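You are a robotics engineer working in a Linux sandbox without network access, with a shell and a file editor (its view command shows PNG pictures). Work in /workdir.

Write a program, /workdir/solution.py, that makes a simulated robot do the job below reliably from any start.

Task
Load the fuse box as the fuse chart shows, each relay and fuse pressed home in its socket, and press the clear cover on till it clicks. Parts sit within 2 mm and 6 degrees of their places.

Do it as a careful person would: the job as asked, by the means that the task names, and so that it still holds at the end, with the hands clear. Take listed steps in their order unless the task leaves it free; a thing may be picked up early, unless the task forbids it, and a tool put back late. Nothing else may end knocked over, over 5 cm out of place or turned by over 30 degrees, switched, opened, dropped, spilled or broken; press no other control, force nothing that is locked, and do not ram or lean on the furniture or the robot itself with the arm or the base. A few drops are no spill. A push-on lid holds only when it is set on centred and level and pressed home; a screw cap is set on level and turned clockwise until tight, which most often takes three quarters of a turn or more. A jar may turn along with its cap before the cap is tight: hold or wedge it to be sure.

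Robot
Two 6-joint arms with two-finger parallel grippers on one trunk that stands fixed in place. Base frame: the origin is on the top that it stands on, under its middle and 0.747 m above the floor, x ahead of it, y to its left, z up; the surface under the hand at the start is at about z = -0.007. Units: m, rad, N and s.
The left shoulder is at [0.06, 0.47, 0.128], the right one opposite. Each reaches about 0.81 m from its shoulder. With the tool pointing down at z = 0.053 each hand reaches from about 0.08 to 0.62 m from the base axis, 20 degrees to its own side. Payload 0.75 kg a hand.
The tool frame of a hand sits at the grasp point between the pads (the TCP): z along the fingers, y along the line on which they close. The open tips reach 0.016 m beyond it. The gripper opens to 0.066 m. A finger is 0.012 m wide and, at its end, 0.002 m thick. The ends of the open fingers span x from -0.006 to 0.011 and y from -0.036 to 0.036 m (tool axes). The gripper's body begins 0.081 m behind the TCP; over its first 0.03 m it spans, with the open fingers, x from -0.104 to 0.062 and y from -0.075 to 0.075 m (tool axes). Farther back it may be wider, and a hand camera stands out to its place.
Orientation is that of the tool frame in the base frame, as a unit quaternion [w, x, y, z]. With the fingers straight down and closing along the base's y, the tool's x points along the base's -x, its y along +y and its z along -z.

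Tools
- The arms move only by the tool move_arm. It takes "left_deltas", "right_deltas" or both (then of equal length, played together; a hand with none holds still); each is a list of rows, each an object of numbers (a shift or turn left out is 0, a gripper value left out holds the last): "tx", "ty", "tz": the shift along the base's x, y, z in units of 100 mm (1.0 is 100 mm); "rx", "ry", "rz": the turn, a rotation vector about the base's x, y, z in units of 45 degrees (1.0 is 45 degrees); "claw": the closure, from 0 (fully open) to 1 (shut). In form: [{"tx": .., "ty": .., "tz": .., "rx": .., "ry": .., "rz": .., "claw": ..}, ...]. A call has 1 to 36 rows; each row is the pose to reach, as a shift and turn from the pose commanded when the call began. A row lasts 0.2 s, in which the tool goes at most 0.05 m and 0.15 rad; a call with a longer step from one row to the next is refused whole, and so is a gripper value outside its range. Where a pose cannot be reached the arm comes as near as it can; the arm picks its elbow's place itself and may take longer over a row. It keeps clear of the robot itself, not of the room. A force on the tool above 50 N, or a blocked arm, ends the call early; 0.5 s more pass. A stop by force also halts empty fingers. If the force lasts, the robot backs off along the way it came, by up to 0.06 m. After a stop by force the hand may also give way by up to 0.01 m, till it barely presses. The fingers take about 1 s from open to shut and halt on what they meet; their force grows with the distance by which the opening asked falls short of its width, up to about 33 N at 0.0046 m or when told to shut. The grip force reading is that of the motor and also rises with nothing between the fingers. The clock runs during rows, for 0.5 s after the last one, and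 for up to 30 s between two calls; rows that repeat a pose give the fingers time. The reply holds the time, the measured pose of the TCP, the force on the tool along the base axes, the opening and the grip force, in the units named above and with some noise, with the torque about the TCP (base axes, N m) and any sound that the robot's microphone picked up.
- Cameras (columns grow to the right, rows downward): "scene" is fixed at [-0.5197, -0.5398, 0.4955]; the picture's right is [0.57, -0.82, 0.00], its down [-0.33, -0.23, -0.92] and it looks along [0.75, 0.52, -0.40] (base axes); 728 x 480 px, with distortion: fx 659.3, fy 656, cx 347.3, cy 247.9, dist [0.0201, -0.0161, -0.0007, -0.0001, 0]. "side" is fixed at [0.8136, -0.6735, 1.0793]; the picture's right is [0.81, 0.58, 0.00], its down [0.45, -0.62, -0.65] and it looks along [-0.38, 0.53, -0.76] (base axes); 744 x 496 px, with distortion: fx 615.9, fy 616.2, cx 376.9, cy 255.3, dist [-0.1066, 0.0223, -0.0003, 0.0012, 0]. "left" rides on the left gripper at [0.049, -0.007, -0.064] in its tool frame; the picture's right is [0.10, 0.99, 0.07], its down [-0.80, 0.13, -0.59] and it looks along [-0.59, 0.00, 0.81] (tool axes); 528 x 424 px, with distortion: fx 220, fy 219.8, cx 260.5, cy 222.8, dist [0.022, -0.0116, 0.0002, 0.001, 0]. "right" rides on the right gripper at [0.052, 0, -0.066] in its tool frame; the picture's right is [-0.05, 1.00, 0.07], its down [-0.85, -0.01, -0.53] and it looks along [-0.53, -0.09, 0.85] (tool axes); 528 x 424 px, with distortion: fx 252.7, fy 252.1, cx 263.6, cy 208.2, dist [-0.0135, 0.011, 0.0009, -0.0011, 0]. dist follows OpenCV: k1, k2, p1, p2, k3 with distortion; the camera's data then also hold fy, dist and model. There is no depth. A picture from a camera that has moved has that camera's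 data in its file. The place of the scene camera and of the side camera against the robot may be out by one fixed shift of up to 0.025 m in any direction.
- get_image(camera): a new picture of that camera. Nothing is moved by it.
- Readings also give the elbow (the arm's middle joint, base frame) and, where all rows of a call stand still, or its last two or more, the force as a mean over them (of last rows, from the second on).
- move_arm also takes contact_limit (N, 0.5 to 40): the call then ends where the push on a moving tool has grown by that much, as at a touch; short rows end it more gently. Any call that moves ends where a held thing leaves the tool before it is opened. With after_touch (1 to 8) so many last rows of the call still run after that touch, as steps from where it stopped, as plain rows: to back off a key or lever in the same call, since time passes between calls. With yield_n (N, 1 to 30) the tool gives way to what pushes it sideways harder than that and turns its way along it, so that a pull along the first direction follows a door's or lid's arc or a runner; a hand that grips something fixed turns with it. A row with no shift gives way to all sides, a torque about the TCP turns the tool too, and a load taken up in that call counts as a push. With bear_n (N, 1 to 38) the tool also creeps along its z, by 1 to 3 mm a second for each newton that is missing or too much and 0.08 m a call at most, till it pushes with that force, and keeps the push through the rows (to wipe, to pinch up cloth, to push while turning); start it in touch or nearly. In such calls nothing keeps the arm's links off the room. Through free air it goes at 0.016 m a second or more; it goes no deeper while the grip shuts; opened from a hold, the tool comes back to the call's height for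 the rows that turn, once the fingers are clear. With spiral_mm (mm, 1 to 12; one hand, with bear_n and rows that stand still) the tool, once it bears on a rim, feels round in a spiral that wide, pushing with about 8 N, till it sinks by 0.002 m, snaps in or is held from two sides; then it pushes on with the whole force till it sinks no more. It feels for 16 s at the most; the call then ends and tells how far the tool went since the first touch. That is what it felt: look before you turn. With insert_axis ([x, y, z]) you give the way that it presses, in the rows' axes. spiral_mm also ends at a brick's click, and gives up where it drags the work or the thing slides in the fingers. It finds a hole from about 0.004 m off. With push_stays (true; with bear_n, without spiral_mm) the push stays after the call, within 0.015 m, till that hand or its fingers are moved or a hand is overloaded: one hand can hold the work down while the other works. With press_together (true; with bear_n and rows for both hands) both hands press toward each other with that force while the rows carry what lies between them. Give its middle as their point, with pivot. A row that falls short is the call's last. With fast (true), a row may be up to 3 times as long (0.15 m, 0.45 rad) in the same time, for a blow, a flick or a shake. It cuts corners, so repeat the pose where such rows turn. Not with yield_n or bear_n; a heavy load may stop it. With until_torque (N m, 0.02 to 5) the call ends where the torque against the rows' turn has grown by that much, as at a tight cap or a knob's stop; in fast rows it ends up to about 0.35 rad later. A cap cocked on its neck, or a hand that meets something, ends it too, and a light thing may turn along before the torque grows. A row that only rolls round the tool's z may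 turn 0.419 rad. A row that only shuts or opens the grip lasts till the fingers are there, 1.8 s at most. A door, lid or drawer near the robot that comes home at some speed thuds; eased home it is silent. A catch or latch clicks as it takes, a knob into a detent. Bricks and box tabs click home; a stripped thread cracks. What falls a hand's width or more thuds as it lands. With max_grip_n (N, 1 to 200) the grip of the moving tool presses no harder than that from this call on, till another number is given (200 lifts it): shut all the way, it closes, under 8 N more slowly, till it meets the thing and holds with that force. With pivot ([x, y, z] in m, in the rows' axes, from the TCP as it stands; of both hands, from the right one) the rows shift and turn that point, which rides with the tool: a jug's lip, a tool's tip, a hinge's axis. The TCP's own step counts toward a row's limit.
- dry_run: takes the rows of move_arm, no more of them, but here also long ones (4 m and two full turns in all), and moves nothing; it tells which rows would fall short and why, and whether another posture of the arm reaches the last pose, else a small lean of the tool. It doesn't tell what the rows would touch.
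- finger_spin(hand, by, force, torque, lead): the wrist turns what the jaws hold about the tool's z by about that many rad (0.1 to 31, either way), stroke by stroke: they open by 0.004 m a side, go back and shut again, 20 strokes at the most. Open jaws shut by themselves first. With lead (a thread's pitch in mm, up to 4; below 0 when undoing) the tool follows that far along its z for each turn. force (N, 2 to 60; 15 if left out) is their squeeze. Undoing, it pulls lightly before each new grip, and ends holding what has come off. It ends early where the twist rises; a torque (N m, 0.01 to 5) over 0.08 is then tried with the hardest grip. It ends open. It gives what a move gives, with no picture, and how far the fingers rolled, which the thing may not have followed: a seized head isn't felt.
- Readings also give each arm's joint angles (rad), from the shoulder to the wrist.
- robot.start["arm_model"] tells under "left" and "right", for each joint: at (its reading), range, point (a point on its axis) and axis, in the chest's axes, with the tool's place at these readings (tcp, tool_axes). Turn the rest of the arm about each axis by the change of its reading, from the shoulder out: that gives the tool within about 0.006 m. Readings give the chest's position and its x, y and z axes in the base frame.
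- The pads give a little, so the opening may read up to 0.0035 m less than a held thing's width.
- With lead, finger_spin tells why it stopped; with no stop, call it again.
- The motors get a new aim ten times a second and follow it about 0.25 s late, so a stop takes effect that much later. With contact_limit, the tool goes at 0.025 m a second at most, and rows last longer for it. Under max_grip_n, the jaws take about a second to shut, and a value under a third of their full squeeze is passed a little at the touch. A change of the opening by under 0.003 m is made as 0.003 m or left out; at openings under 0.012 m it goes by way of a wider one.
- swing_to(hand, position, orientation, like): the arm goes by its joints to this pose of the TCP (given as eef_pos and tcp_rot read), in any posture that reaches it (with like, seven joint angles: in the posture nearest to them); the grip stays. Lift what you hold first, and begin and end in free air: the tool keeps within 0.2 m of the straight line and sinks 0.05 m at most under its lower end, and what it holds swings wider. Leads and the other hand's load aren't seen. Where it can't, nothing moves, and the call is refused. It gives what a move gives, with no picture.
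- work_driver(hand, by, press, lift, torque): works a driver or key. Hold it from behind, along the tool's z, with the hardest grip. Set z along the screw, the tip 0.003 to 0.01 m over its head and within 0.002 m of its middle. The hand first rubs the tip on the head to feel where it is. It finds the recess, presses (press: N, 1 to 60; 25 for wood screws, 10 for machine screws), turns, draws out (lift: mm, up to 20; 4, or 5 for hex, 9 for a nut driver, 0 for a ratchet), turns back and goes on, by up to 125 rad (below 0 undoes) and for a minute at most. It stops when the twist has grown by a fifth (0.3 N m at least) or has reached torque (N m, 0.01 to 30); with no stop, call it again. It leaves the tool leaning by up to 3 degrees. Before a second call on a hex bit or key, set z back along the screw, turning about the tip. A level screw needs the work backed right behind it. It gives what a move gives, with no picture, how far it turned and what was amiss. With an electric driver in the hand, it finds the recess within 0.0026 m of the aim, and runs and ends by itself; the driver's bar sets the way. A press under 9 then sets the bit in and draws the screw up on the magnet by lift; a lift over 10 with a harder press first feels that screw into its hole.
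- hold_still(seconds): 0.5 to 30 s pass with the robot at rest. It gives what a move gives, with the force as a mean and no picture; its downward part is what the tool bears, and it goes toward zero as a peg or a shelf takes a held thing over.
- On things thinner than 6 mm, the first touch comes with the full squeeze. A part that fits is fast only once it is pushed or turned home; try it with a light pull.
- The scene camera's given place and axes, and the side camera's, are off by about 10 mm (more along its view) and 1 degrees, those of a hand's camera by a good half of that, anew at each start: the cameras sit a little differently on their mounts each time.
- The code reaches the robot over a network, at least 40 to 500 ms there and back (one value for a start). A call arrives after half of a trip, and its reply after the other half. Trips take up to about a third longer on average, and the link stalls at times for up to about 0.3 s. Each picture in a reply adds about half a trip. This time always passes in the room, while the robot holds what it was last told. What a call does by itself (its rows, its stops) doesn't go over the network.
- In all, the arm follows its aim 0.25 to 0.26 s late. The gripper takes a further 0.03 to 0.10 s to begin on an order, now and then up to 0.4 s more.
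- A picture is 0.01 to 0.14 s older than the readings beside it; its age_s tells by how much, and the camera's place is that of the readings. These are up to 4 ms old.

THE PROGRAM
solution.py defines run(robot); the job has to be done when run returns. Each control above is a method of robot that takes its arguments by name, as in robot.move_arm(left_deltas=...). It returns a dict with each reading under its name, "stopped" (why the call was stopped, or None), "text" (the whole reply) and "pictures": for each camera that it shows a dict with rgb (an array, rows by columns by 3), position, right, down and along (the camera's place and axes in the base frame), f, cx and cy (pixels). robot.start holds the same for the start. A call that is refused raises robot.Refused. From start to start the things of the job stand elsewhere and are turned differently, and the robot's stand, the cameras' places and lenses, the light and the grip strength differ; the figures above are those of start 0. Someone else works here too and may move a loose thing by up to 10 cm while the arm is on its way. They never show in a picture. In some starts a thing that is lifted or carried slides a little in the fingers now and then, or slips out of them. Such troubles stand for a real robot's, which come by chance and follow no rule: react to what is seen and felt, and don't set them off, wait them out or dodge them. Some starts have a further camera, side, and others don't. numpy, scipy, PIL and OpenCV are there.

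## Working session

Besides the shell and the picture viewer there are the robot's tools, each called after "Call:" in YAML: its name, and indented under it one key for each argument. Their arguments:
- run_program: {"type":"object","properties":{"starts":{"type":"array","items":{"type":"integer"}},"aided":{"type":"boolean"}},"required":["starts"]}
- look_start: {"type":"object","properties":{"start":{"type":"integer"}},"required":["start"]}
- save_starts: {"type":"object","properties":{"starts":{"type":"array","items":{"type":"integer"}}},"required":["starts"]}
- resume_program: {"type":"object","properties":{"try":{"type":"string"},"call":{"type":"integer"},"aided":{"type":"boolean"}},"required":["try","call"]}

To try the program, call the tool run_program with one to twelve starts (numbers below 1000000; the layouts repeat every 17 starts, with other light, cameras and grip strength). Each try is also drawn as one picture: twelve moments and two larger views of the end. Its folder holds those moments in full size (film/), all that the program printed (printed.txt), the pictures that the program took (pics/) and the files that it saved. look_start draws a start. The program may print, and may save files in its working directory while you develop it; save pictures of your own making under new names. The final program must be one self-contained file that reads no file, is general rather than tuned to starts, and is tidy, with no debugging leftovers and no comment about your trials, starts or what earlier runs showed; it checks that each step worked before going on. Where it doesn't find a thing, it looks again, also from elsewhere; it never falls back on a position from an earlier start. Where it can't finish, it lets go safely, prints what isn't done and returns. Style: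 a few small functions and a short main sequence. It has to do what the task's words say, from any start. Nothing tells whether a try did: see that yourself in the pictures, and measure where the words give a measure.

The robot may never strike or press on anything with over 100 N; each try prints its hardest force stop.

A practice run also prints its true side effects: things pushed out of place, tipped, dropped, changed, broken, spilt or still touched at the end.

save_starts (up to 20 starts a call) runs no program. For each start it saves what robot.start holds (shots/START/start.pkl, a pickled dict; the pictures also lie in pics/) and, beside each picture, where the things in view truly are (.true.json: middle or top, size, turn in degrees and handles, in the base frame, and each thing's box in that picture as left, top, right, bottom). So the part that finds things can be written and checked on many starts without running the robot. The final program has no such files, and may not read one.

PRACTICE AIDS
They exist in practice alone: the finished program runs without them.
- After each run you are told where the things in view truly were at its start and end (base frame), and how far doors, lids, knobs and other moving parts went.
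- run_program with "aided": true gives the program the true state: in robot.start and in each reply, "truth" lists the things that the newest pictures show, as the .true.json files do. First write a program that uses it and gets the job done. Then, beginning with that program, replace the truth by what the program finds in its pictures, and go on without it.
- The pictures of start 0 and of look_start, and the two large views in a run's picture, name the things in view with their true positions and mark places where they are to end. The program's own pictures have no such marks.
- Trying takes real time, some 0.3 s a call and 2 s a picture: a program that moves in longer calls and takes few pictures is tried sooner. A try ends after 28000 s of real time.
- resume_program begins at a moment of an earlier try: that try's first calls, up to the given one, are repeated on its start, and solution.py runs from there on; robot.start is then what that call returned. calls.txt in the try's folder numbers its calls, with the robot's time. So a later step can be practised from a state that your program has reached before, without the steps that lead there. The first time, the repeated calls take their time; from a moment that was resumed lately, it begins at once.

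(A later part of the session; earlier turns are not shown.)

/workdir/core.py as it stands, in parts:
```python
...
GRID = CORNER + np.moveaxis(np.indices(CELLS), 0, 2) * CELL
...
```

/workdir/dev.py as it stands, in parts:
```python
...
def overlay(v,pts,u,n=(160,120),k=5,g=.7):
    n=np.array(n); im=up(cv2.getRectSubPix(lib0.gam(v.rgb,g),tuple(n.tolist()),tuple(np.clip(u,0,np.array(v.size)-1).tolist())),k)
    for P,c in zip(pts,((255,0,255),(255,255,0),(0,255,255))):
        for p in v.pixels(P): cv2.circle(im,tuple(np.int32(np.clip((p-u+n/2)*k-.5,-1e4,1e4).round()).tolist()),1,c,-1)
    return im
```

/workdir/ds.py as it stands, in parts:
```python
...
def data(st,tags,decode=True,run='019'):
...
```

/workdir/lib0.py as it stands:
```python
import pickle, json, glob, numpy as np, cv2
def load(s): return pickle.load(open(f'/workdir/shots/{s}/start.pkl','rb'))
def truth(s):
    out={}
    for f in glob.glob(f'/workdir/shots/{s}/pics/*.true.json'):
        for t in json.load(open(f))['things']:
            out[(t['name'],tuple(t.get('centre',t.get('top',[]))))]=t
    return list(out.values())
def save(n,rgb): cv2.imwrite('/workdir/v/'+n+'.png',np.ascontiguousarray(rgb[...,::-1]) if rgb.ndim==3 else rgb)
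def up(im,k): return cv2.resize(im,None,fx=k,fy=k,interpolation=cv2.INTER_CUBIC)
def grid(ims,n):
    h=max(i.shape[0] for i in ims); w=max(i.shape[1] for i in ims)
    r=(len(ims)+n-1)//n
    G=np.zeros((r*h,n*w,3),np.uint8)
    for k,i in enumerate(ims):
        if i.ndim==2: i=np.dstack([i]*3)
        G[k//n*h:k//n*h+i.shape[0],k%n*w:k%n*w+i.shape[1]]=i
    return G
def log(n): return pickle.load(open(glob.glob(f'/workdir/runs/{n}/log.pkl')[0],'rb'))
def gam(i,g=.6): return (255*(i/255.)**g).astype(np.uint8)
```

```bash
cd /workdir && cat src/f_bench.py src/g_plan.py
```

```text
# ---------------------------------------------------------------- what stands where

BOX, LEDGE, COVER, HANDLE = (212, 138, 30), 22, (212, 138, 54), (59, 10, 20)
RACKS = [((214, 164), [("power", 60 * i, 56) for i in (-1, 0, 1)] + [("micro", 30 * i, 6) for i in (-1, 1)]
          + [("large", 42 * i, -41) for i in range(-2, 3)]),
         ((216, 71), [("small", 34 * (i - 2.5), 3) for i in range(6)])]


Fit = namedtuple("Fit", "sure T centre like tone")
FIELD = (GRID[..., 0] > -0.05) & (abs(GRID[..., 1]) < 0.6)


def votes(views, z):
    """For each colour, a map of the share of the pictures that show it at this height."""
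    tally, cells = np.zeros((len(LABELS), *CELLS), np.float32), np.indices(CELLS)
    for view in views:
        warp = view.K @ inv(view.T)[:3] @ [[0, CELL, CORNER[0]], [CELL, 0, CORNER[1]], [0, 0, z], [0, 0, 1]]
        labels = cv2.warpPerspective(labels_of(view), warp, CELLS[::-1], flags=cv2.WARP_INVERSE_MAP)
        slope = ((GRID - view.T[:2, 3])**2).sum(2) / (view.T[2, 3] - z)**2
        ahead = warp[2, 0] * cells[1] + warp[2, 1] * cells[0] + warp[2, 2] > 0
        tally[labels, *cells] += ahead / (1 + slope)**3
    return dict(zip(LABELS[1:], tally[1:] / (tally[1:].sum(0) + 0.05)))


def best_views(views, point, count=6):
    """The nearest and steepest pictures that show a point."""
    showing = [v for v in views if labels_at(v, point + lattice((-.015, -.015, 0), (.015, .015, 0), 1)[None]).all()]
    showing.sort(key=lambda v: norm((v.T[:3, 3] - point) * (2, 2, 1)))
    return showing[:2] + [v for v in showing[2:count] if unit(v.T[:3, 3] - point)[2] > 0.6]


def find_slab(evidence, size, z):
    """The level pose at which a rectangle covers most of a map."""
    best = (-np.inf, None)
    for angle in np.radians(np.arange(0, 180, 3)):
        patch = np.zeros((81, 81), np.float32)
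        corners = carry(spin(Z, angle), lattice(-size / 2, size / 2, 1))[:, 1::-1] / CELL / 2 + 40
        cv2.fillConvexPoly(patch, cv2.convexHull(np.int32(corners * 16)), 1, shift=4)
        _, cover, _, at = cv2.minMaxLoc(cv2.filter2D(np.float32(evidence[::2, ::2]), -1, patch / patch.sum()))
        if cover > best[0]:
            best = cover, pose((*GRID[2 * at[1], 2 * at[0]], z), Z * angle)
    return best[1]


def match_marks(marks, T, reach):
    """The level pose near another at which marked edges lie on the most contrast."""
    shifts, turns = lattice((-reach, -reach, 0), (reach, reach, 0), 0.0015), np.arange(-8 * reach, 8 * reach, 0.017)
    contrast = np.zeros((len(turns), len(shifts)))
    for (i, turn), (view, image, points, _, outward) in product(enumerate(turns), marks):
        sides = [carry(T @ spin(Z, turn), points + outward * out)[::2] + shifts[:, None] for out in (-MM, MM)]
        fall = np.subtract(*(sample(image, view.pixels(side)) for side in sides))
        contrast[i] += np.tanh(fall / 30 if fall.ndim == 2 else norm(fall, axis=2) / 80).sum(1)
    turn, shift = divmod(contrast.argmax(), len(shifts))
    return pose(shifts[shift]) @ T @ spin(Z, turns[turn])


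def fit_marks(marks, T):
    """Lays marked edges onto their images; gives the pose and the share of them that is found."""
    x, spread = np.zeros(6), (0.003, 0.003, 0.0005, 0.002, 0.002, 0.03)
    for reach in (4, 2, 1.5):
        now, found = nudged(T, x), []
        for view, image, points, along, outward in marks:
            uv, normal, fall = edges_near(view, image, carry(now, points), along @ now[:3, :3].T, outward @ now[:3, :3].T, reach)
            found.append((view, *(a[fall > 5] for a in (points, uv, normal))))
        x = least_squares(lambda x: np.r_[edge_misses(found, nudged(T, x)), x / spread / 2], x, x_scale=spread,
                          loss="cauchy", f_scale=reach / 4, max_nfev=12).x
    T = nudged(T, x)
    return T, np.sum(abs(edge_misses(found, T)) < 0.7) / max(sum(len(mark[2]) for mark in marks), 60)


def raise_heights(heights, thing):
    """Enters a thing into a map of heights."""
    for corners in carry(thing.T, thing.corners):
        patch = np.zeros(CELLS, np.uint8)
        cv2.fillConvexPoly(patch, cv2.convexHull(np.int32((corners[:, :2] - CORNER)[:, ::-1] / CELL * 16)), 1, shift=4)
        np.maximum(heights, corners[:, 2].max(), out=heights, where=patch > 0)


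def robot_heights():
    """The arms' bases and the camera's pole."""
    off = abs(abs(GRID - (0.06, 0)) - (0, 0.47))
    base, pole = norm(off, axis=2), norm(np.maximum(GRID, (0, -1)), axis=2)
    return np.select([pole < 0.035, pole < 0.058, base < 0.075, (off.max(2) < 0.1) & (off.sum(2) < 0.145), off.max(2) < 0.11],
                     [0.5, 0.07, 0.2, 0.022, 0.002], -1)


class Cover(Shape):
    """The clear cover with its handle; its rim goes round the box's deck as a blade goes into a slot."""

    def __init__(self, scale):
        super().__init__([(0, 0, 0, *COVER, worth(0, tint=1)), (0, 0, COVER[2], *HANDLE, worth(black=1))], scale)
        self.name, self.socket, self.blade = "cover", pose(Z * LEDGE * MM * scale), (BOX[2] - LEDGE) * MM * scale
        self.centre, self.rest = self.middles[1], None


class Bench:
    """The table and all that is on it."""

    def __init__(self, arms, box, scale):
        self.arms, self.scale, self.table, self.random = arms, scale, box[2, 3], np.random.default_rng(0)
        self.doubted, self.stale, self.rounds, self.setbacks = [], False, 0, 0
        self.parts = [Part(*socket, scale) for socket in SOCKETS]
        self.box = Shape([(0, 0, 0, *BOX, worth()), (0, 0, 0, 248, 26, 5, worth())]
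                         + [(x, y, 0, *SOCKET_TOP[kind], z, worth()) for kind, _, (x, y, z) in SOCKETS], scale)
        self.box.T, self.cover, self.fixed, self.ground, self.bare = box, Cover(scale), None, None, None

    def heights(self, things, ground=None):
        heights = np.full(CELLS, self.table, np.float32) if ground is None else ground.copy()
        for thing in things:
            if thing.T is not None:
                raise_heights(heights, thing)
        return heights

    def space(self, without=None):
        return Space(self.heights([t for t in (self.box, self.cover, *self.parts) if t is not without], self.fixed))

    def other(self, arm):
        return self.arms[arm is self.arms[0]]

    def nearest(self, T):
        return min(self.arms, key=lambda arm: norm(T[:3, 3] - shoulder(arm.side)))

    def whim(self):
        """Noise for the costs of choices, so that one that has failed is not made over and over."""
        return self.random.normal() * min(self.setbacks, 4)

    def take_stock(self, views):
        """Finds the box, signs, racks, cover and loose parts in the pictures."""
        floor, top = votes(views, self.table), votes(views, self.table + 0.03)
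        self.bare = floor["table"] + floor["tint"] > 0.4
        near = norm(GRID - self.box.T[:2, 3], axis=2) < 0.26
        slab = find_slab((top["black"] - top["table"] - top["tint"] - top["white"]) * near, self.box.halves[0] * 2, self.table)
        self.box.T = max(slab, slab @ spin(Z, np.pi), key=lambda T: T[:, 0] @ self.box.T[:, 0])
        self.track_box(best_views(views, slab[:3, 3], 4), 0.021)
        boxed = self.heights([self.box]) > self.table + MM
        tinted = sum(level["tint"] - 3 * level["table"] for level in (floor, votes(views, self.table + 0.055)))
        self.cover.T = self.settle(self.cover, views, find_slab(tinted * ~boxed, self.cover.halves[0] * 2, self.table))[0]
        signs, racks, white = self.sign_heights(floor), [], votes(views, self.table + 0.01)
        field = FIELD & (robot_heights() < 0.04) & (signs < self.table + 0.002)
        white = np.where(field & ~boxed, white["white"] + white["grey"] - 2 * white["table"], -1)
        for size, sockets in RACKS:
            racks.append(self.find_rack(views, white, size, sockets))
            white[self.heights(racks) > self.table + MM] = -1
        self.fixed = self.heights(racks, np.maximum(robot_heights(), signs))
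        self.ground = np.where(field, self.heights([self.box], self.fixed), self.table)
        self.find_parts(views, field)
        self.stale = False

    def box_marks(self, view):
        """The edges of the sockets and of the bright seated parts that a picture shows, each with the image to find them in."""
        T, arm = self.box.T, view.arm
        screens = [(part, T @ part.socket) for part in self.parts if part.seated]
        outlines = [np.array(part.outline(view, S)) for part, S in screens if part.colour != "black"]
        screens += [(arm.load, arm.place(view.q) @ arm.held)] if isinstance(arm.load, Part) else []
        sockets = box_edges() * [[[self.scale]], [[1]], [[1]]]
        parts = (np.hstack([sockets[:, :0], *outlines]) - [[T[:3, 3]], [0 * X], [0 * X]]) @ T[:3, :3]
        for image, edges in ((view.rgb.mean(2, dtype=np.float32), sockets), (np.float32(view.rgb), parts)):
            points = carry(T, edges[0] + (edges[2] + Z / 2) * 0.2 * MM)
            hidden = [thing.crossings(view, S, carry(inv(S), points))[1].any(1) for thing, S in (*screens, (self.box, T))]
            if len(points) and (free := ~np.any(hidden, 0) & (labels_at(view, points[None])[0] > 0)).any():
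                yield view, image, *edges[:, free]

    def track_box(self, views, reach=0.009):
        """Finds the box, which slides easily, within a reach of where it was."""
        marks = [mark for view in views for mark in self.box_marks(view)]
        T, share = max((fit_marks(marks, T) for T in (self.box.T, match_marks(marks, self.box.T, reach))), key=lambda fit: fit[1])
        log('  box', (T - self.box.T)[:3, 3] * 1e3, np.degrees(turn_of(T @ inv(self.box.T))[2]), share, sum(len(mark[2]) for mark in marks))  # DEV
        if share < 0.3:
            self.stale = True
            raise Trouble("the box is not where it was")
        self.box.T = pose((*T[:2, 3], self.table), Z * heading(T[:, 0]))
        for thing in (*self.parts, self.cover):
            thing.T = self.box.T @ thing.socket if thing.seated else thing.T
        return T

    def settle(self, shape, views, T):
        """Refines the pose of a big thing that stands level."""
        near = best_views(views, T[:3, 3], 8)
        fits = [refine_pose(shape, near, T @ pose(shift), (0.02, 0.02, 3e-4, 1e-3, 1e-3, 0.1), (6, 4, 3, 2, 1.5))
                for shift in lattice((-0.006, -0.006, 0), (0.006, 0.006, 0), 0.0061)]
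        log('settle', max(f[1] for f in fits), (max(fits, key=lambda fit: fit[1])[0] - T)[:3, 3] * 1e3)  # DEV
        return max(fits, key=lambda fit: fit[1])

    def sign_heights(self, floor):
        """The signs lean back from where the table is last seen."""
        seen = ndimage.binary_opening(floor["table"] + floor["tint"] > 0.3, np.ones((3, 3)))
        pieces, _ = ndimage.label(ndimage.grey_opening(~seen & (GRID[..., 0] > 0.36), (25, 25)))
        sign = np.isin(pieces, pieces[-1]) & (pieces > 0)
        rise = np.minimum(np.cumsum(np.maximum.accumulate(sign), 0) * CELL * 1.9, 0.32)
        return self.table + ndimage.maximum_filter1d(rise, 9, 1)

    def find_rack(self, views, white, size, sockets):
        rack = Shape([(0, 0, 0, *size, 10, worth())]
                     + [(x, y, 10, *SOCKET_TOP[kind], BLADE[kind][2] + 1.5, worth()) for kind, x, y in sockets], self.scale)
        T = self.settle(rack, views, find_slab(white, rack.halves[0] * 2, self.table))[0]
        slots = np.array([(x + a, y + b, BLADE[kind][2] + 11.5) for kind, x, y in sockets for a, b in BLADE_PLACES[kind]])
        near = best_views(views, T[:3, 3])
        rack.T = min(T, T @ spin(Z, np.pi), key=lambda T: colours_at(near, carry(T, slots * MM * self.scale)).mean())
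        return rack

    def spots(self, levels, label, field):
        """Where a part of this colour may be."""
        maps = np.array([ndimage.uniform_filter(level[label], 7 if label in ("black", "grey") else 4)
                         for level in levels.values()])
        evidence = maps.max(0) * field
        if label in ("black", "grey"):
            evidence *= ndimage.maximum_filter(np.max([level["warm"] for level in levels.values()], 0) * field, 25) > 0.35
        evidence = ndimage.gaussian_filter(evidence, 2)
        for _ in range(26 if label == "warm" else 14):
            i, j = np.unravel_index(evidence.argmax(), CELLS)
            if evidence[i, j] > 0.12:
                around = maps[:, i - 8:i + 9, j - 8:j + 9]
                yield np.r_[GRID[i, j], list(levels)[(around**3).sum((1, 2)).argmax()]]
            evidence[norm(GRID - GRID[i, j], axis=2) < 0.02] = 0

    def find_parts(self, views, field):
        """Shares out among the loose parts the fits that no surer one overlaps."""
        loose, fits, kept = [part for part in self.parts if not part.seated], [], []
        levels = {z: votes(views, z) for z in self.table + np.array([4, 13, 22, 33, 46][:4 + self.rounds]) * MM}
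        # Nothing lies on the box until something has been carried over it.
        taken = self.heights([p for p in self.parts if p.seated] if self.rounds else [self.box]) > self.table + 0.02
        for like in {part.looks: part for part in loose}.values():
            for spot in self.spots(levels, like.looks[1], field & ~ndimage.binary_dilation(taken, iterations=2)):
                if near := best_views(views, spot):
                    T, sure = fit_part(like, near, spot, self.ground)
                    if not taken[cell_of(carry(T, like.centre))]:
                        fits.append(Fit(sure, T, carry(T, like.centre), like, like.tone_in(near, T)))
        for fit in sorted(fits, key=lambda fit: -fit.sure):
            if all(norm(fit.centre - k.centre) > 0.35 * (fit.like.size[0] + k.like.size[0]) for k in kept):
                kept.append(fit)
        merit = np.full((len(loose), len(kept) + len(loose)), 0.15)
        for (i, part), (j, fit) in product(enumerate(loose), enumerate(kept)):
            doubts = sum(name == part.name and norm(place - fit.centre) < 0.02 for name, place in self.doubted)
            merit[i, j] = (part.looks == fit.like.looks) * (fit.sure - 0.2 * doubts - ((fit.tone - part.tone) / 35)**2)
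        for part, j in zip(loose, linear_sum_assignment(-merit)[1]):
            part.T = kept[j].T if j < len(kept) else None
            if part.T is not None: part.sure, part.off = kept[j].sure, kept[j].tone - part.tone  # DEV
        log('  spare', [(k.like.looks, round(k.sure, 2)) for k in kept if k.sure > .3 and not any(p.T is k.T for p in loose)])  # DEV


# ---------------------------------------------------------------- choosing grips

TIP = finger_point(1, 0, 0, 0.5, 0)
STEEPEST = np.radians(56)
DETOUR = 6  # the cost of setting a part down and taking it anew
HAND_TREE = KDTree(HAND_POINTS)


@dataclass(eq=False)
class Grip:
    """The tool's pose in a thing's frame, and the thing's axis that it closes along."""
    T: np.ndarray
    width: float
    cost: float
    axis: int


@lru_cache
def grips_on(part):
    """All the ways to pinch a part; shallow, off-centre and lengthwise ones cost more."""
    grips = []
    for axis, angle, flip in product(range(3), np.radians(np.arange(0, 360, 5)), (1, -1)):
        closing, u, v = np.roll(np.eye(3), -axis, 0)
        inward = np.cos(angle) * u + np.sin(angle) * v
        R = np.column_stack([np.cross(flip * closing, inward), flip * closing, inward])
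        room = part.size * (0.45, 0.43, 0.25) - abs(R[:, 0]) * 5 * MM
        deepest = np.sign(inward) * np.minimum(abs(inward) * 7 * MM, np.where(abs(inward) > 0.4, room, 1))
        depth = 1 / max(abs(inward) / part.size)
        for back, aside in product((0, 0.22, 0.42), (0, -0.3, 0.3)):
            T = np.eye(4)
            T[:3, :3] = R
            T[:3, 3] = (part.centre + deepest - back * depth * inward + aside * R[:, 0] / max(abs(R[:, 0]) / part.size)
                        - R @ TIP - closing * Z * part.blade / 2)
            cost = 6 * back + 5 * abs(aside) + (0, 1.5, 5)[axis] - 0.4 * R[2, 0]
            grips.append(Grip(T, part.size[axis] + closing[2] * part.blade, cost, axis))
    return grips


def seat_for(bench, space, arm, part, held, spare=1):
    """The way round in which a part held like this can be stuck into its socket with some room to spare, or None."""
    fingers = finger_points(part.size[abs(held[1, :3]).argmax()] + 0.003)
    for turn in (np.eye(4), spin(Z, np.pi)):
        T = bench.box.T @ part.socket @ turn @ pose(Z * 0.003 * (1 - spare)) @ inv(held)
        if (abs(held[1, 2]) < 0.3 and -T[2, 2] > np.cos(STEEPEST + 0.05 * (1 - spare)) and space.admits(arm, T, gap=0.003)
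                and space.gap(carry(T, fingers), 0) > 0 and space.opens_upward(arm, raised(T, part.blade), fingers)):
            return turn
    return None


def finger_gap(points, width):
    """How far points in a tool's frame keep from its fingers."""
    x, out, up = points[:, 0], abs(points[:, 1]) - width / 2, TIP[2] - points[:, 2]
    return np.max([-up, x - 8.5 * MM - 0.27 * up, -x - 1.5 * MM - 0.44 * up, -out, out - MM - 0.3 * up], 0).min()


@lru_cache
def head_grips(part):
    leans = np.cos(np.radians([0, 15, 30]))
    return [grip for grip in grips_on(part) if grip.cost < 3.5 and abs(leans + grip.T[2, 2]).min() < 1e-6]


class Ways:
    """What it takes to get a part from a grip into its socket."""

    def __init__(self, bench, part):
        self.bench, self.part, self.space = bench, part, bench.space(part)
        self.straight = lru_cache(None)(self.straight)

    def straight(self, arm, grip):
        """The cost of going straight there; a stretched arm costs, and so does a lean, most where the part can pivot."""
        turn = seat_for(self.bench, self.space, arm, self.part, inv(grip.T))
        if turn is None:
            return np.inf
        elbow = arm.solve(self.bench.box.T @ self.part.socket @ turn @ grip.T)[2]
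        pivots = 0 if grip.axis else 14 if "fuse" in self.part.name else 4
        return (6 + pivots) * (1 + grip.T[2, 2]) + 4 * max(1.0 - elbow, 0)

    def as_held(self, arm):
        return self.straight(arm, Grip(inv(arm.held), arm.width(), 0, abs(arm.held[1, :3]).argmax()))

    def by_other_hand(self, arm, held, width):
        """The grips with which the other hand can take over a part held like this, with their costs, the best first."""
        options = []
        for grip in head_grips(self.part):
            if abs(grip.T[:3, 1] @ held[1, :3]) < 0.6 and grip.T[:3, 2] @ held[2, :3] < 0.2:
                cost = 0.7 + grip.cost / 3 + self.straight(self.bench.other(arm), grip)
                fingers = np.vstack([finger_points(grip.width + spare) for spare in (0, 0.012)])
                if cost < np.inf and (room := finger_gap(carry(held @ grip.T, fingers), width)) > 1.2 * MM:
                    options.append((cost + max(1.8 - room / MM / 2, 0), grip))
        return ((cost, grip) for cost, grip in sorted(options, key=lambda option: option[0])
                if HAND_TREE.query(carry(held @ grip.T, HAND_POINTS), distance_upper_bound=0.022)[0].min() > 1)

    def cost(self, arm, grip):
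        second = next(self.by_other_hand(arm, inv(grip.T), grip.width - MM), [np.inf])[0]
        return min(second, self.straight(arm, grip) + max(grip.cost, 0) / 2)


def snugness(space, T, width):
    """What the fingers' nearness to other things costs, and the best opening to come down with."""
    options = []
    for spare, cost in ((0.011, 0), (0.007, 0.8), (0.004, 2.5)):
        points = carry(T, finger_points(width + spare))
        hits = np.clip([-space.gap(points, aside) / MM - 1.5 for aside in (0, 2, 4)], 0, None)
        options.append((cost + np.minimum(hits, 2) @ (2, 1, 0.5) + hits[0], width + spare))
    return min(options)


def choose_grip(bench, part):
    """The arm, grip and opening to take a part with; worst are those from which it has to be set down again."""
    ways, options, best = Ways(bench, part), [], np.inf
    space = ways.space
    for grip in sorted(grips_on(part), key=lambda grip: grip.cost):
        T = part.T @ grip.T
        for arm in bench.arms:
            if -T[2, 2] > np.cos(STEEPEST) and space.admits(arm, T):
                cost, opening = snugness(space, T, grip.width)
                cost += grip.cost + 1 + T[2, 2] + 3 * abs(T[2, 1]) + 2 * max(1 - arm.solve(T)[2], 0) + 0.2 * bench.whim()
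                cost += min(ways.cost(arm, grip), DETOUR) if cost < best else DETOUR
                options.append((cost, arm, grip, opening))
                best = min(best, cost)
    for cost, arm, grip, opening in sorted(options, key=lambda option: option[0]):
        T, fingers = part.T @ grip.T, finger_points(opening)
        if space.opens_upward(arm, raised(T, 0.01), fingers) and space.allows(arm, space.above(arm, T, fingers), T, width=opening):
            log('  grip', arm.name, 'axis', grip.axis, 'cost', cost, grip.cost, 'lean', np.degrees(np.arccos(-0.99999 * (part.T @ grip.T)[2, 2])), 'B' if grip.T[2, 0] > 0 else 'A', opening * 1e3 - grip.width * 1e3)  # DEV
            return arm, grip, opening
    raise Trouble(f"the {part.name} cannot be gripped where it lies")


def choose_cover_grip(bench):
    """The arm and grip that carry the cover most upright, and the way round in which it goes on."""
    cover, space = bench.cover, bench.space(bench.cover)
    halves = (np.eye(4), spin(Z, np.pi))
    for lean in np.radians(sorted(range(-40, 41, 5), key=abs)):
        options = []
        for arm, flip, turn in product(bench.arms, halves, halves):
            grip = pose(cover.centre - Z * (0.007 - 0.005 * abs(lean))) @ flip @ spin(Y, lean) @ DOWN @ pose(-TIP)
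            ends = [cover.T @ grip, bench.box.T @ cover.socket @ turn @ grip]
            if all(space.admits(arm, T) and arm.reaches(raised(T, 0.09), 0.15) for T in ends):
                options.append((abs(arm.solve(ends[0]) - arm.solve(ends[1])).max(), arm, grip, turn))
        for _, arm, grip, turn in sorted(options, key=lambda option: option[0]):
            if space.allows(arm, raised(cover.T @ grip, 0.05), cover.T @ grip):
                log('  cover grip', arm.name, np.degrees(lean))  # DEV
                return arm, Grip(grip, 0.012 * bench.scale, 0, 1), turn
    raise Trouble("no arm reaches both the cover and the box")


def choose_meeting(bench, giver, grip):
    """The pose in which to hold a part out for the other hand to take it with a grip, or None."""
    space, taker = bench.space(), bench.other(giver)
    places = lattice((0.17, -0.15, 0.12), (0.42, 0.15, 0.22), 0.05) + Y * taker.side * 0.05
    costs = places[:, 2] + 2 * space.maps[10][cell_of(places)] + norm((places - (0.27, 0, 0))[:, :2], axis=1) / 2
    for lean, place, yaw in product((0.25, 0.6), places[np.argsort(costs)], (0, 0.4, -0.4)):
        P = pose(place, Z * (heading(place - shoulder(taker.side)) + yaw)) @ spin(Y, -lean) @ spin(Z, -heading(-giver.held[2]))
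        tools = [(arm, P @ T @ pose(-Z * back)) for arm, T in ((giver, inv(giver.held)), (taker, grip.T)) for back in (0, 0.07)]
        if (all(arm.reaches(T, 0.15) and space.admits(arm, T, finger_points(OPEN), 0.025) for arm, T in tools)
                and space.route(*tools[0], front_points(giver)) is not None):
            return P
    return None


def laid_flat(bench, arm, T):
    """The tool pose that sets the held part on the table as nearly in a pose as the hand can."""
    tool = T @ inv(arm.held)
    excess = max(np.arccos(np.clip(-tool[2, 2], -1, 1)) - np.radians(52 if abs(tool[2, 1]) < 0.3 else 40), 0)
    tool = nudged(tool, np.r_[0, 0, 0, unit(np.cross(tool[:3, 2], -Z)) * excess])
    return raised(tool, bench.table + MM - carry(tool, front_points(arm, arm.width() + 0.014))[:, 2].min()), excess


def roomy(space, arm, T, width):
    """Whether the hand is at ease with its fingers open at a pose on the table."""
    return (0.25 < norm(T[:3, 3] - shoulder(arm.side)) < 0.62 and arm.reaches(raised(T, 0.05), 0.2) and space.admits(arm, T, gap=0.011)
            and space.gap(carry(T, finger_points(width + 0.014)), 10) > -MM)


def choose_rest(bench, arm):
    """Where to set the held part down so that it is easily brought from there to its socket."""
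    part, ways = arm.load, Ways(bench, arm.load)
    space, options = ways.space, []
    takers = sorted(((ways.cost(other, grip), other, grip) for grip in grips_on(part) for other in bench.arms
                     if grip.cost < 0.5 and grip.T[1, 2] < -0.69), key=lambda taker: taker[0])
    free = ndimage.distance_transform_edt(bench.bare & FIELD & (space.maps[0] < bench.table + MM))[::15, ::15] * CELL
    spots = np.insert(GRID[::15, ::15][free > 0.03], 2, bench.table + part.size[1] / 2, 1)
    costs = 2 * norm(spots - arm.place()[:3, 3], axis=1) + 5 * norm(spots - bench.box.T[:3, 3], axis=1)
    costs += [0.1 * bench.whim() - 80 * min(room, 0.05) for room in free[free > 0.03]]
    for cost, spot in sorted(zip(costs, spots), key=lambda option: option[0]):
        for yaw in np.radians(np.arange(0, 360, 20)) if len(options) < 200 else ():
            T = pose(spot, Z * yaw) @ LYING
            tool, excess = min((laid_flat(bench, arm, T @ spin(Z, flip)) for flip in (0, np.pi)), key=lambda laid: laid[1])
            if excess < 1.2 and roomy(space, arm, tool, arm.width()):
                onward = next((more for more, other, grip in takers if more > 8 or roomy(space, other, T @ grip.T, grip.width)), 8)
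                options.append((cost + min(onward, 8) + 0.2 * abs(arm.solve(tool) - arm.read()).max(), tool))
    for _, tool in sorted(options, key=lambda option: option[0]):
        front = front_points(arm)
        if space.opens_upward(arm, tool, front) and space.allows(arm, space.above(arm, tool, front), tool):
            return tool
    raise Trouble(f"no place to set the {part.name} down")
```

```bash
cd /workdir && cat ex.py && cat lg.sh sv.py rd.py tr.py ds.py && ./lg.sh 030_start18 646 60 "dry|examine"
```

```text
"experiment helpers"
import sys; sys.path.insert(0,'/workdir')
from dev import *
from rec import Rec
import os
BB=[]
def attach(robot,f):
    b=pickle.load(open(f,'rb')); r=Rec(robot); r.n=b.calls; r.G=getattr(b,'G',None)
    for a in b.arms:
        a.robot=r
        if 'left_eef_pos' in robot.start: a.reply=robot.start
    return b,r
def keep(b):
    r=b.arms[0].robot; b.calls=r.n
    for a in b.arms: a.robot=None
    b.fixed=np.float32(b.fixed); b.ground=np.float32(b.ground)
    pickle.dump(b,open('s%d.pkl'%r.n,'wb'))
    for a in b.arms: a.robot=r
def snap(tag,views,shape,T):
    os.makedirs('snaps',exist_ok=True); a=views[0].arm; R=a.robot
    pickle.dump(dict(tag=tag,n=R.n,arm=a.name,views=[{k:(cv2.imencode('.png',x)[1] if k=='rgb' else x) for k,x in v.__dict__.items() if k not in('arm','labels')}|{'hand':v.arm.name} for v in views],name=shape.name,socket=shape.socket,T=T,prior=shape.T,held=a.held,truth=R.truth,G=R.G,box=BB[-1].box.T,seated=[p.seated for p in BB[-1].parts]),open('data.pkl','ab'))
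    for k,v in enumerate(views):
        uv=v.pixels(carry(T,shape.corners.reshape(-1,3))); n=int(np.clip(np.ptp(uv,axis=0).max()*1.7,40,420))
        u=(uv.min(0)+uv.max(0))/2
        if n==420: n,u=528,np.array([264,212])
        im=overlay(v,[shape.outline(v,T)[0]],u,(n,n),max(1,320/n))
        n=getattr(v.arm.robot,'n',0); cv2.putText(im,'%d %s'%(n,tag),(2,16),0,.6,(255,255,0),2); cv2.imwrite('snaps/%04d_%s%d.jpg'%(n,tag,k),im[...,::-1])
core.snap=snap

def true_box(r):
    t=[t for t in r.truth or [] if t['name']=='fuse box']
    return pose(t[0]['centre'][:2]+[t[0]['foot_top_z'][0]],Z*np.radians(t[0]['yaw'])) if t else None
def anchor(b):
    r=b.arms[0].robot
    if true_box(r) is not None: b.G=r.G=b.box.T@inv(true_box(r))
def truly(arm,thing,T):
    r=arm.robot
    if getattr(r,'G',None) is None or not r.truth or isinstance(thing,Cover): return ''
    if not isinstance(thing,Part): return '| box %s'%((inv(T)@r.G@true_box(r))[:3,3]*1e3).round().astype(int) if true_box(r) is not None else ''
    c=Z*(thing.size[2]-thing.blade)/2; t=min(r.truth,key=lambda t:norm(carry(inv(T)@r.G,np.array(t['centre']))-c)); d=carry(inv(T)@r.G,np.array(t['centre']))-c
    return '| true %s tilt %d/%d'%((d*1e3).round().astype(int),t['tilt'],np.degrees(np.arccos(T[2,2]))+.5) if norm(d)<.025 else '| none'
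core.truly=truly
def full(robot,resume=None,only=None,tries=6,stop=True):
    core.TRIES=tries
    if resume: b,r=attach(robot,resume)
    else:
        r=Rec(robot); b=set_up([Arm(r,h) for h in ('left','right')]); anchor(b); keep(b)
    things=[*b.parts,b.cover]; BB.append(b); os.system('cp -n /workdir/core.py core_used.py')
    for i in only or range(17):
        p=things[i]
        if not p.home and (i<16 or all(p.home for p in b.parts)):
            bring_home(b,p,load_part if i<16 else load_cover); keep(b)
            if stop and not p.home: break
    finish(b); keep(b); print('time',r.time)
#!/bin/bash
# lg.sh run_start call lines [exclude-regex]
grep -v -E "spare|hone|${4:-xxxx}" /workdir/runs/$1/log.txt | grep -A$3 -m1 "call $2\$" | sed -E 's/ +/ /g; s/\[ /[/g; s/ \]/]/g; s/\. / /g; s/\.\]/]/g' | cut -c1-130
"sv.py run glob cols [zoom] [slice]: contact sheet of snaps"
import sys,glob,cv2,numpy as np
from lib0 import save,grid,up
fs=sorted(f for g in sys.argv[2].split(',') for f in glob.glob('/workdir/runs/%s/snaps/%s.jpg'%(sys.argv[1],g)))
if len(sys.argv)>5: a,b=map(int,sys.argv[5].split(':')); fs=[f for f in fs if a<=int(f.split('/')[-1][:4])<=b]
k=float(sys.argv[4]) if len(sys.argv)>4 else 1
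print(len(fs)); save('p',grid([cv2.resize(cv2.imread(f)[...,::-1],(int(320*k),)*2,interpolation=cv2.INTER_AREA) for f in fs],int(sys.argv[3])))
"rd.py run hand a b: readings"
from dev import *
import glob
run,hand=sys.argv[1:3]; lo,hi=map(int,sys.argv[3:5])
cks=sorted(int(f.split('/s')[-1][:-4]) for f in glob.glob('runs/%s/s[0-9]*.pkl'%run)); ck=max([c for c in cks if c<=lo] or cks[:1])
b=pickle.load(open('runs/%s/s%d.pkl'%(run,ck),'rb')); arm=[a for a in b.arms if a.name==hand][0]; sp=b.space()
f=open('runs/%s/rec.pkl'%run,'rb'); n=-1
while n<hi:
    name,kw,r=pickle.load(f); n+=1
    if name=='start': n=kw.get('n',0)
    if n>=lo and isinstance(r,dict) and 'left_eef_pos' in r and (hand+'_deltas' in kw or kw.get('hand')==hand):
        arm.reply=r; T=arm.place(); H=carry(T,HAND_POINTS); g=H[:,2]-sp.maps[0][cell_of(H)]
        print(n,name[:4],len(kw.get(hand+'_deltas',[])),'tip',(carry(T,TIP)*1e3-Z*b.table*1e3).round(0),'lean %.0f'%np.degrees(np.arccos(-T[2,2])),'w %.0f'%(arm.width()*1e3),'F',arm.reading('contact_force').round(0),'M',arm.reading('wrist_torque').round(1),'gap %.0f'%(g.min()*1e3),(H[g.argmin()]*1e3).round(0),r.get('heard') or '',(r['stopped'] or '')[:60],*([arm.read().round(2)] if len(sys.argv)>5 else []))
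"tr.py run a:b ... : truth of parts over the box (box frame, against nearest socket) at pictures in call ranges"
from dev import *
run=sys.argv[1]; rs=[tuple(map(int,a.split(':'))) for a in sys.argv[2:]]
import glob
b=pickle.load(open(glob.glob('runs/%s/s[0-9]*.pkl'%run)[0],'rb'))
f=open('runs/%s/rec.pkl'%run,'rb'); n=-1; last=None
while n<max(r[1] for r in rs):
    try: name,kw,r=pickle.load(f); n+=1
    except Exception: break
    if name=='start': n=kw.get('n',0)
    if any(a<=n<=c for a,c in rs) and name=='get_image':
        bx=[t for t in r['truth'] if t['name']=='fuse box']
        if not bx: continue
        B=pose(bx[0]['centre'][:2]+[bx[0]['foot_top_z'][0]],Z*np.radians(bx[0]['yaw'])); o=[]
        for t in r['truth']:
            P=[p for p in b.parts if t['name'].startswith(p.kind)]
            if not P: continue
            d,i=min((((carry(inv(B@p.socket),np.array(t['centre']))-Z*(p.size[2]-p.blade)/2),b.parts.index(p)) for p in P),key=lambda e:norm(e[0]))
            if norm(d)<.04 and (norm(d)>.0019 or t['tilt']>3): o.append('%s%d %s t%d y%d'%(P[0].kind,i,(d*1e3).round().astype(int),t['tilt'],(t['yaw']-bx[0]['yaw']+90)%180-90))
        print(n,'box tilt',bx[0]['tilt'],*o)
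"data set of views from /tmp/rp"
from dev import *
import glob
def data(st,tags,decode=True,run='019'):
    d='019_start%d'%st if run=='019' else None
    f=open('/tmp/rp/%s/data.pkl'%d if d else 'runs/%s_start%d/data.pkl'%(run,st),'rb')
    b=pickle.load(open(min(glob.glob('/workdir/runs/%s_start%d/s[0-9]*.pkl'%(run,st)),key=lambda s:(len(s),s)),'rb')); A={a.name:a for a in b.arms}
    while True:
        try: e=pickle.load(f)
        except Exception: return
        if e['tag'] not in tags: continue
        V=[]
        for d in e['views']:
            v=View.__new__(View); v.__dict__.update(d); v.arm=A[d.get('hand',e['arm'])]; v.labels=None
            if decode: v.rgb=cv2.imdecode(v.rgb,1)
            V.append(v)
        e['views']=V; e['bench']=b; e['arm']=A[e['arm']]
        e['thing']=p=[p for p in (*b.parts,b.cover) if np.allclose(p.socket,e['socket'])][0]; e['true']=None
        if isinstance(p,Part) and e['truth']:
            c=Z*(p.size[2]-p.blade)/2; ts=[t for t in e['truth'] if t['name'].startswith(p.kind)]
            if ts:
                t=min(ts,key=lambda t:norm(carry(e['G'],np.array(t['centre']))-carry(e['T'],c))); e['true']=carry(e['G'],np.array(t['centre'])); e['t']=t; e['c']=c
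                if norm(e['true']-carry(e['T'],c))>.025: e['true']=None
        yield e
green small fuse 1031.0 call 646
 grip right axis 0 cost 3.02 -0.33 lean 35.0 B 7.0
 hover 0.81 1.02 [-0.3 0.1 -0.1] [0.1 -0.4 0.9]
 down [0.3 -0.5 5.6] [0.5 1.6 4]
 TROUBLE the fingers did not get round the green small fuse
green small fuse 1048.9 call 657
 grip right axis 0 cost 3.02 -0.33 lean 35.0 B 7.0
 hover 0.78 1.03 [-0.3 0.1 0] [-0.2 -0.5 0.9]
 down [0.1 -0.7 5.4] [-1.6 -0.1 2.4]
 TROUBLE the fingers did not get round the green small fuse
green small fuse 1064.8 call 668
 grip right axis 0 cost 2.81 -0.35 lean 30.0 B 7.0
 hover 0.76 0.6 [0.2 0.8 0.1] [0.4 -0.4 0.3]
 down [0.1 -0.9 5.1] [1.9 3.7 3.6]
 TROUBLE the fingers did not get round the green small fuse
green small fuse 1083.1 call 681
 grip right axis 0 cost 1.84 -0.35 lean 30.0 B 11.0
 hover 0.71 0.65 [-0.1 1.1 0.1] [-0 0.1 0.6]
 down [0.3 -0.3 5] [-0.1 1.9 2.9]
 TROUBLE the fingers did not get round the green small fuse
green small fuse 1101.2 call 695
 grip right axis 0 cost 1.33 -0.36 lean 25.0 B 11.0
 hover 0.74 0.75 [-0.6 1.4 -0.2] [-0.6 0.3 -0.2]
 down [0.1 -1.6 4.9] [-1 -0.7 0.1]
 TROUBLE the fingers did not get round the green small fuse
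green small fuse 1116.4 call 707
 grip right axis 0 cost 0.7 -0.31 lean 40.01 B 11.0
 hover 0.84 1.0 [0.1 0.4 -0.1] [-0.7 -0.8 1.1]
 down [-0.9 -1.2 5.5] [0.2 1 4.9]
 TROUBLE the fingers did not get round the green small fuse
blue small fuse 1132.7 call 718
 grip right axis 0 cost 2.83 0.36 lean 25.0 A 11.0
 hover 0.55 0.67 [0.2 -0 -0] [0.8 -0.3 -0.3]
 down [-0.4 -0.8 0.8] [0.7 -0.1 11.1]
 width -1.42 31.5
 hold 0.73 0.0 | true [0 0 0] tilt 90/90
 hold 0.72 0.0 | true [1 0 0] tilt 14/14
 meet [369.2 100.5 123.9] 0.24 2.82 115.14
 both 0.37 [0 -0.4 2.1] 0.5 [-0.1 0.1 -0.1] | true [1 0 -2] tilt 14/14
 down [-0.1 -0.5 -0.6] [0.5 0.1 -4.6]
 width -1.08 30.7
 taken 0.51 [0.1 0 0.9] 0.15
 hold 0.73 0.0 | true [0 -1 -3] tilt 1/0
 box [1.2 -1.7 0.2] 0.29 0.62 340
 hold 0.76 0.0 | true [0 -1 -3] tilt 1/1
 box [-0 -0.1 0.2] -0.11 0.48 599
 over [0.1 0.3 2.1] [0.2 -0.2 0.1] | box [0 0 0]
 push 11 [0.5 -0.4 1] [-4.8 11.5 4.8]
 push 20 [0.3 -0.4 -0.3] [-1.3 4.9 17.1]
 push 28 [0.5 -0.4 -5.8] [1.3 -3.6 24.4]
 push 28 [0.5 -0.4 -5.8] [1.3 -3.6 24.4] snap
tan small fuse 1209.7 call 765
 grip right axis 0 cost 2.23 -0.36 lean 25.0 B 11.0
 hover 0.79 0.63 [0.3 -0.6 -0.1] [-0.2 0.7 1]
 down [-0.5 -0.3 0.9] [-5.8 -5 4.9]
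 width -1.42 31.2
 hold 0.93 0.0 | true [1 0 0] tilt 90/90
 hold 0.81 0.25 | true [1 -1 0] tilt 15/15
 meet [369.9 -0.4 165.7] 0.25 2.72 114.06
 both 0.53 [0.2 -1.2 0.5] 0.61 [0.3 0 -0] | true [1 1 0] tilt 15/15
 down [-0.1 -0.8 0.2] [8.3 -11 2.5]
```

```bash
cd /workdir && export OMP_NUM_THREADS=1 && grep -A28 -m1 "call 646$" runs/030_start18/log.txt | cut -c1-120; python sv.py 030_start18 "*" 4 1 646:660; python rd.py 030_start18 right 648 660
```

```text
green small fuse 1031.0 call 646
  examine 0.86 [ 0.2  0.3 -0.4] [  0. 100.   0.] z 9.28
  grip right axis 0 cost 3.02 -0.33 lean 35.0 B 7.0
    hone [ 0.1 -0.4  0.9] [ 0.3  3.1 11.2]
  hover 0.81 1.02 [-0.3  0.1 -0.1] [ 0.1 -0.4  0.9]
    hone [ 0.6 -0.3  5.4] [-1.5  1.5 27.6]
  down [ 0.3 -0.5  5.6] [0.5 1.6 4. ]
  TROUBLE the fingers did not get round the green small fuse
green small fuse 1048.9 call 657
  examine 0.83 [ 0.1 -0.  -0.1] [  0. 100.   0.] z 9.21
  grip right axis 0 cost 3.02 -0.33 lean 35.0 B 7.0
    hone [-0.2 -0.5  0.9] [ 0.3  2.5 10.8]
  hover 0.78 1.03 [-0.3  0.1  0. ] [-0.2 -0.5  0.9]
    hone [ 0.2 -0.6  5.2] [-3.5  1.3 28.2]
  down [ 0.1 -0.7  5.4] [-1.6 -0.1  2.4]
  TROUBLE the fingers did not get round the green small fuse
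green small fuse 1064.8 call 668
  examine 0.73 [ 0.  -0.3 -0.1] [  0. 100.   0.] z 9.08
  grip right axis 0 cost 2.81 -0.35 lean 30.0 B 7.0
    hone [-0.8 -1.3 -0.3] [0.4 1.6 6.1]
    hone [-0.7 -1.3 -0.3] [-3.  -2.6  2.8]
    hone [ 0.4 -0.4  0.3] [-1.6 -2.6  0.4]
  hover 0.76 0.6 [0.2 0.8 0.1] [ 0.4 -0.4  0.3]
    hone [ 0.2 -0.8  4.8] [-3.5 -3.3 25.9]
  down [ 0.1 -0.9  5.1] [1.9 3.7 3.6]
  TROUBLE the fingers did not get round the green small fuse
green small fuse 1083.1 call 681
  examine 0.84 [0.6 1.  0.3] [ -0. 100.   0.] z 9.39
  grip right axis 0 cost 1.84 -0.35 lean 30.0 B 11.0
3
648 move 8 tip [ 256. -334.   64.] lean 32 w 66 F [1. 1. 3.] M [-0.1  0.1  0. ] gap 99 [ 240. -219.   95.]  
650 move 10 tip [ 281. -381.   52.] lean 31 w 66 F [-6. -0.  1.] M [-0.1  0.1 -0. ] gap 71 [ 425. -371.  119.]  
653 move 11 tip [ 236. -362.   59.] lean 35 w 26 F [ 4.  4. -2.] M [0.1 0.1 0.1] gap 90 [ 213. -206.   87.]  
654 move 6 tip [ 236. -362.   18.] lean 35 w 26 F [ 0.  3. 11.] M [-0.1  0.3 -0. ] gap 44 [ 257. -206.   46.]  
656 move 3 tip [ 236. -361.   18.] lean 36 w 26 F [-2.  2. 28.] M [0.  0.6 0. ] gap 48 [ 213. -206.   45.]  
657 move 1 tip [ 236. -362.   18.] lean 36 w 26 F [0. 2. 4.] M [-0. -0. -0.] gap 48 [ 212. -206.   45.]  
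658 move 5 tip [ 234. -363.   54.] lean 35 w 26 F [-1. -1. -6.] M [ 0.  -0.1 -0. ] gap 84 [ 211. -207.   81.]  
659 move 9 tip [ 256. -333.   64.] lean 32 w 66 F [-2. -6. -0.] M [-0.   0.2 -0. ] gap 98 [ 239. -218.   94.]  
```

View /workdir/v/p.png

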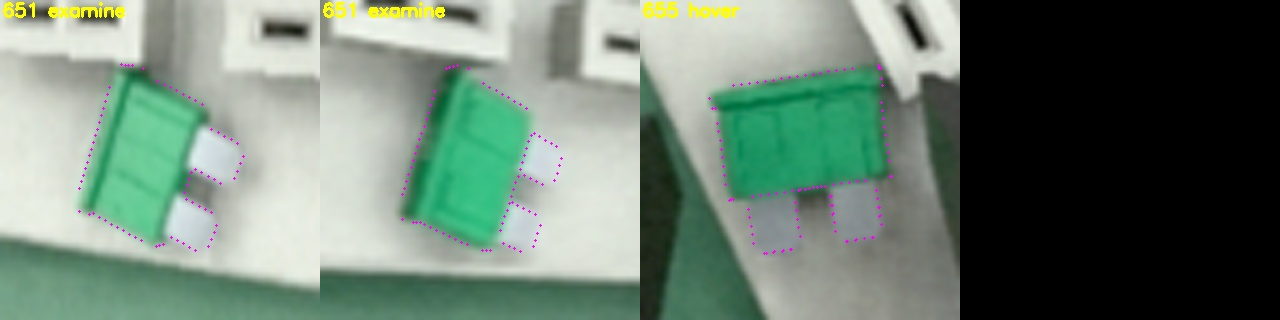

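```bash
cd /workdir && export OMP_NUM_THREADS=1 && cat dev.py | head -60 && cat > a.py <<'E'
from ds import *
from lib0 import save,grid
b=pickle.load(open('runs/030_start18/s646.pkl','rb'))
ims=[]
for e in data(18,['examine','hover'],run='030'):
    if e['n'] in(651,655) or 707<e['n']<718:
        for v in e['views']:
            h=b.fixed; edge=(ndimage.minimum_filter(h,3)<h-.002)&(norm(GRID-e['T'][:2,3],axis=2)<.15)
            P=np.c_[GRID[edge],h[edge]]
            ims.append(overlay(v,[P],np.array([264,212]),(528,424),1))
save('p',grid(ims,3))
E
python a.py
```

```text
"offline helpers"
import sys; sys.path.insert(0,'/workdir')
from core import *
import core, lib0, pickle, time
from lib0 import save, up, grid, truth
np.set_printoptions(precision=4,suppress=True,linewidth=170)
class Fake:
    def __init__(s,start): s.start=start
def arms_of(start):
    r=Fake(start); return {h:Arm(r,h) for h in ('left','right')}
from rec import records
def replay(run):
    "arms, views, truth of a recorded run"
    V=[]; tr={}
    for name,kw,r in records(run):
        if name=='start': A=arms_of(r); st=r
        if not isinstance(r,dict): continue
        if name=='get_image':
            if kw['camera'] in A: V.append(View(A[kw['camera']],r['pictures'][kw['camera']]))
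        elif 'left_eef_pos' in r:
            for a in A.values(): a.reply=r
    return A,V
NAMES=[k+' '+c for k,c,_ in SOCKETS]
def true_parts(st,B):
    tr=truth(st%17); b=[t for t in tr if t['name']=='fuse box'][0]
    G=B@inv(pose(b['centre'][:2]+[b['foot_top_z'][0]],Z*np.radians(b['yaw'])))
    return [(t['name'].split()[0],carry(G,np.array(t['centre'])),t['yaw'],t['tilt']) for t in tr if t is not b]
PAL=np.array([(0,0,0),(255,0,255),(70,120,90),(20,70,50),(40,40,40),(170,180,210),(255,245,220),(255,0,0),(255,130,0),(255,255,0),(0,255,0),(0,80,255)],np.uint8)
def crop(v,shape,T,n=100,k=3,lab=False):
    u=v.pixels(carry(T,shape.centre*.5)); src=PAL[labels_of(v)] if lab else lib0.gam(v.rgb,.8)
    im=up(cv2.getRectSubPix(src,(n,n),tuple(np.clip(u,0,np.array(v.size)-1))),k)
    for p in v.pixels(shape.outline(v,T)[0]): cv2.circle(im,tuple(np.int32(((p-u+n/2)*k-.5).round())),1 if k>3.5 else 0,(255,0,255),-1)
    return im
def mosaic(V,P,cos=.6):
    I=[]
    for v in V:
        c=sample(v.rgb,v.pixels(P))*v.arm.gain; c[(labels_at(v,P)==0)|(unit(v.T[:3,3]-P)[...,2]<cos)]=np.nan; I.append(c)
    I=np.sort(np.array(I),0); n=np.isfinite(I).sum(0)
    return np.clip(np.nan_to_num(np.take_along_axis(I,(n//2)[None],0)[0]),0,255).astype(np.uint8)
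def plane(T,hx,hy,z,res):
    x,y=np.meshgrid(np.arange(-hx,hx,res),np.arange(hy,-hy,-res)); return carry(T,np.dstack([x,y,0*x+z]))
def ticks(im,step):
    im=im.copy(); h,w=im.shape[:2]
    for x in np.arange(w/2%step,w,step):
        for y in np.arange(h/2%step,h,step): im[int(y),int(x)]=(255,0,0)
    cv2.circle(im,(w//2,h//2),3,(255,0,0)); return im
def told_of(run,upto=10**9):
    "commanded joint angles at the end of a recorded run"
    for n,(name,kw,r) in enumerate(records(run)):
        if n>upto: break
        if name=='start': A=arms_of(r); T={h:links(a.side,a.told)[6] for h,a in A.items()}
        if name=='move_arm':
            for h in A:
                if h+'_deltas' in kw:
                    d=kw[h+'_deltas'][-1]; T[h]=nudged(T[h],np.r_[[d[k]/10 for k in('tx','ty','tz')],[d[k]*np.pi/4 for k in ('rx','ry','rz')]])
    return {h:joints_for(A[h].side,T[h]) for h in A}
def views_of(run,b):
    "views of a recorded run with the calibrated arms of a bench"
    A={a.name:a for a in b.arms}; V=[]
    for n,(name,kw,r) in enumerate(records(run)):
```

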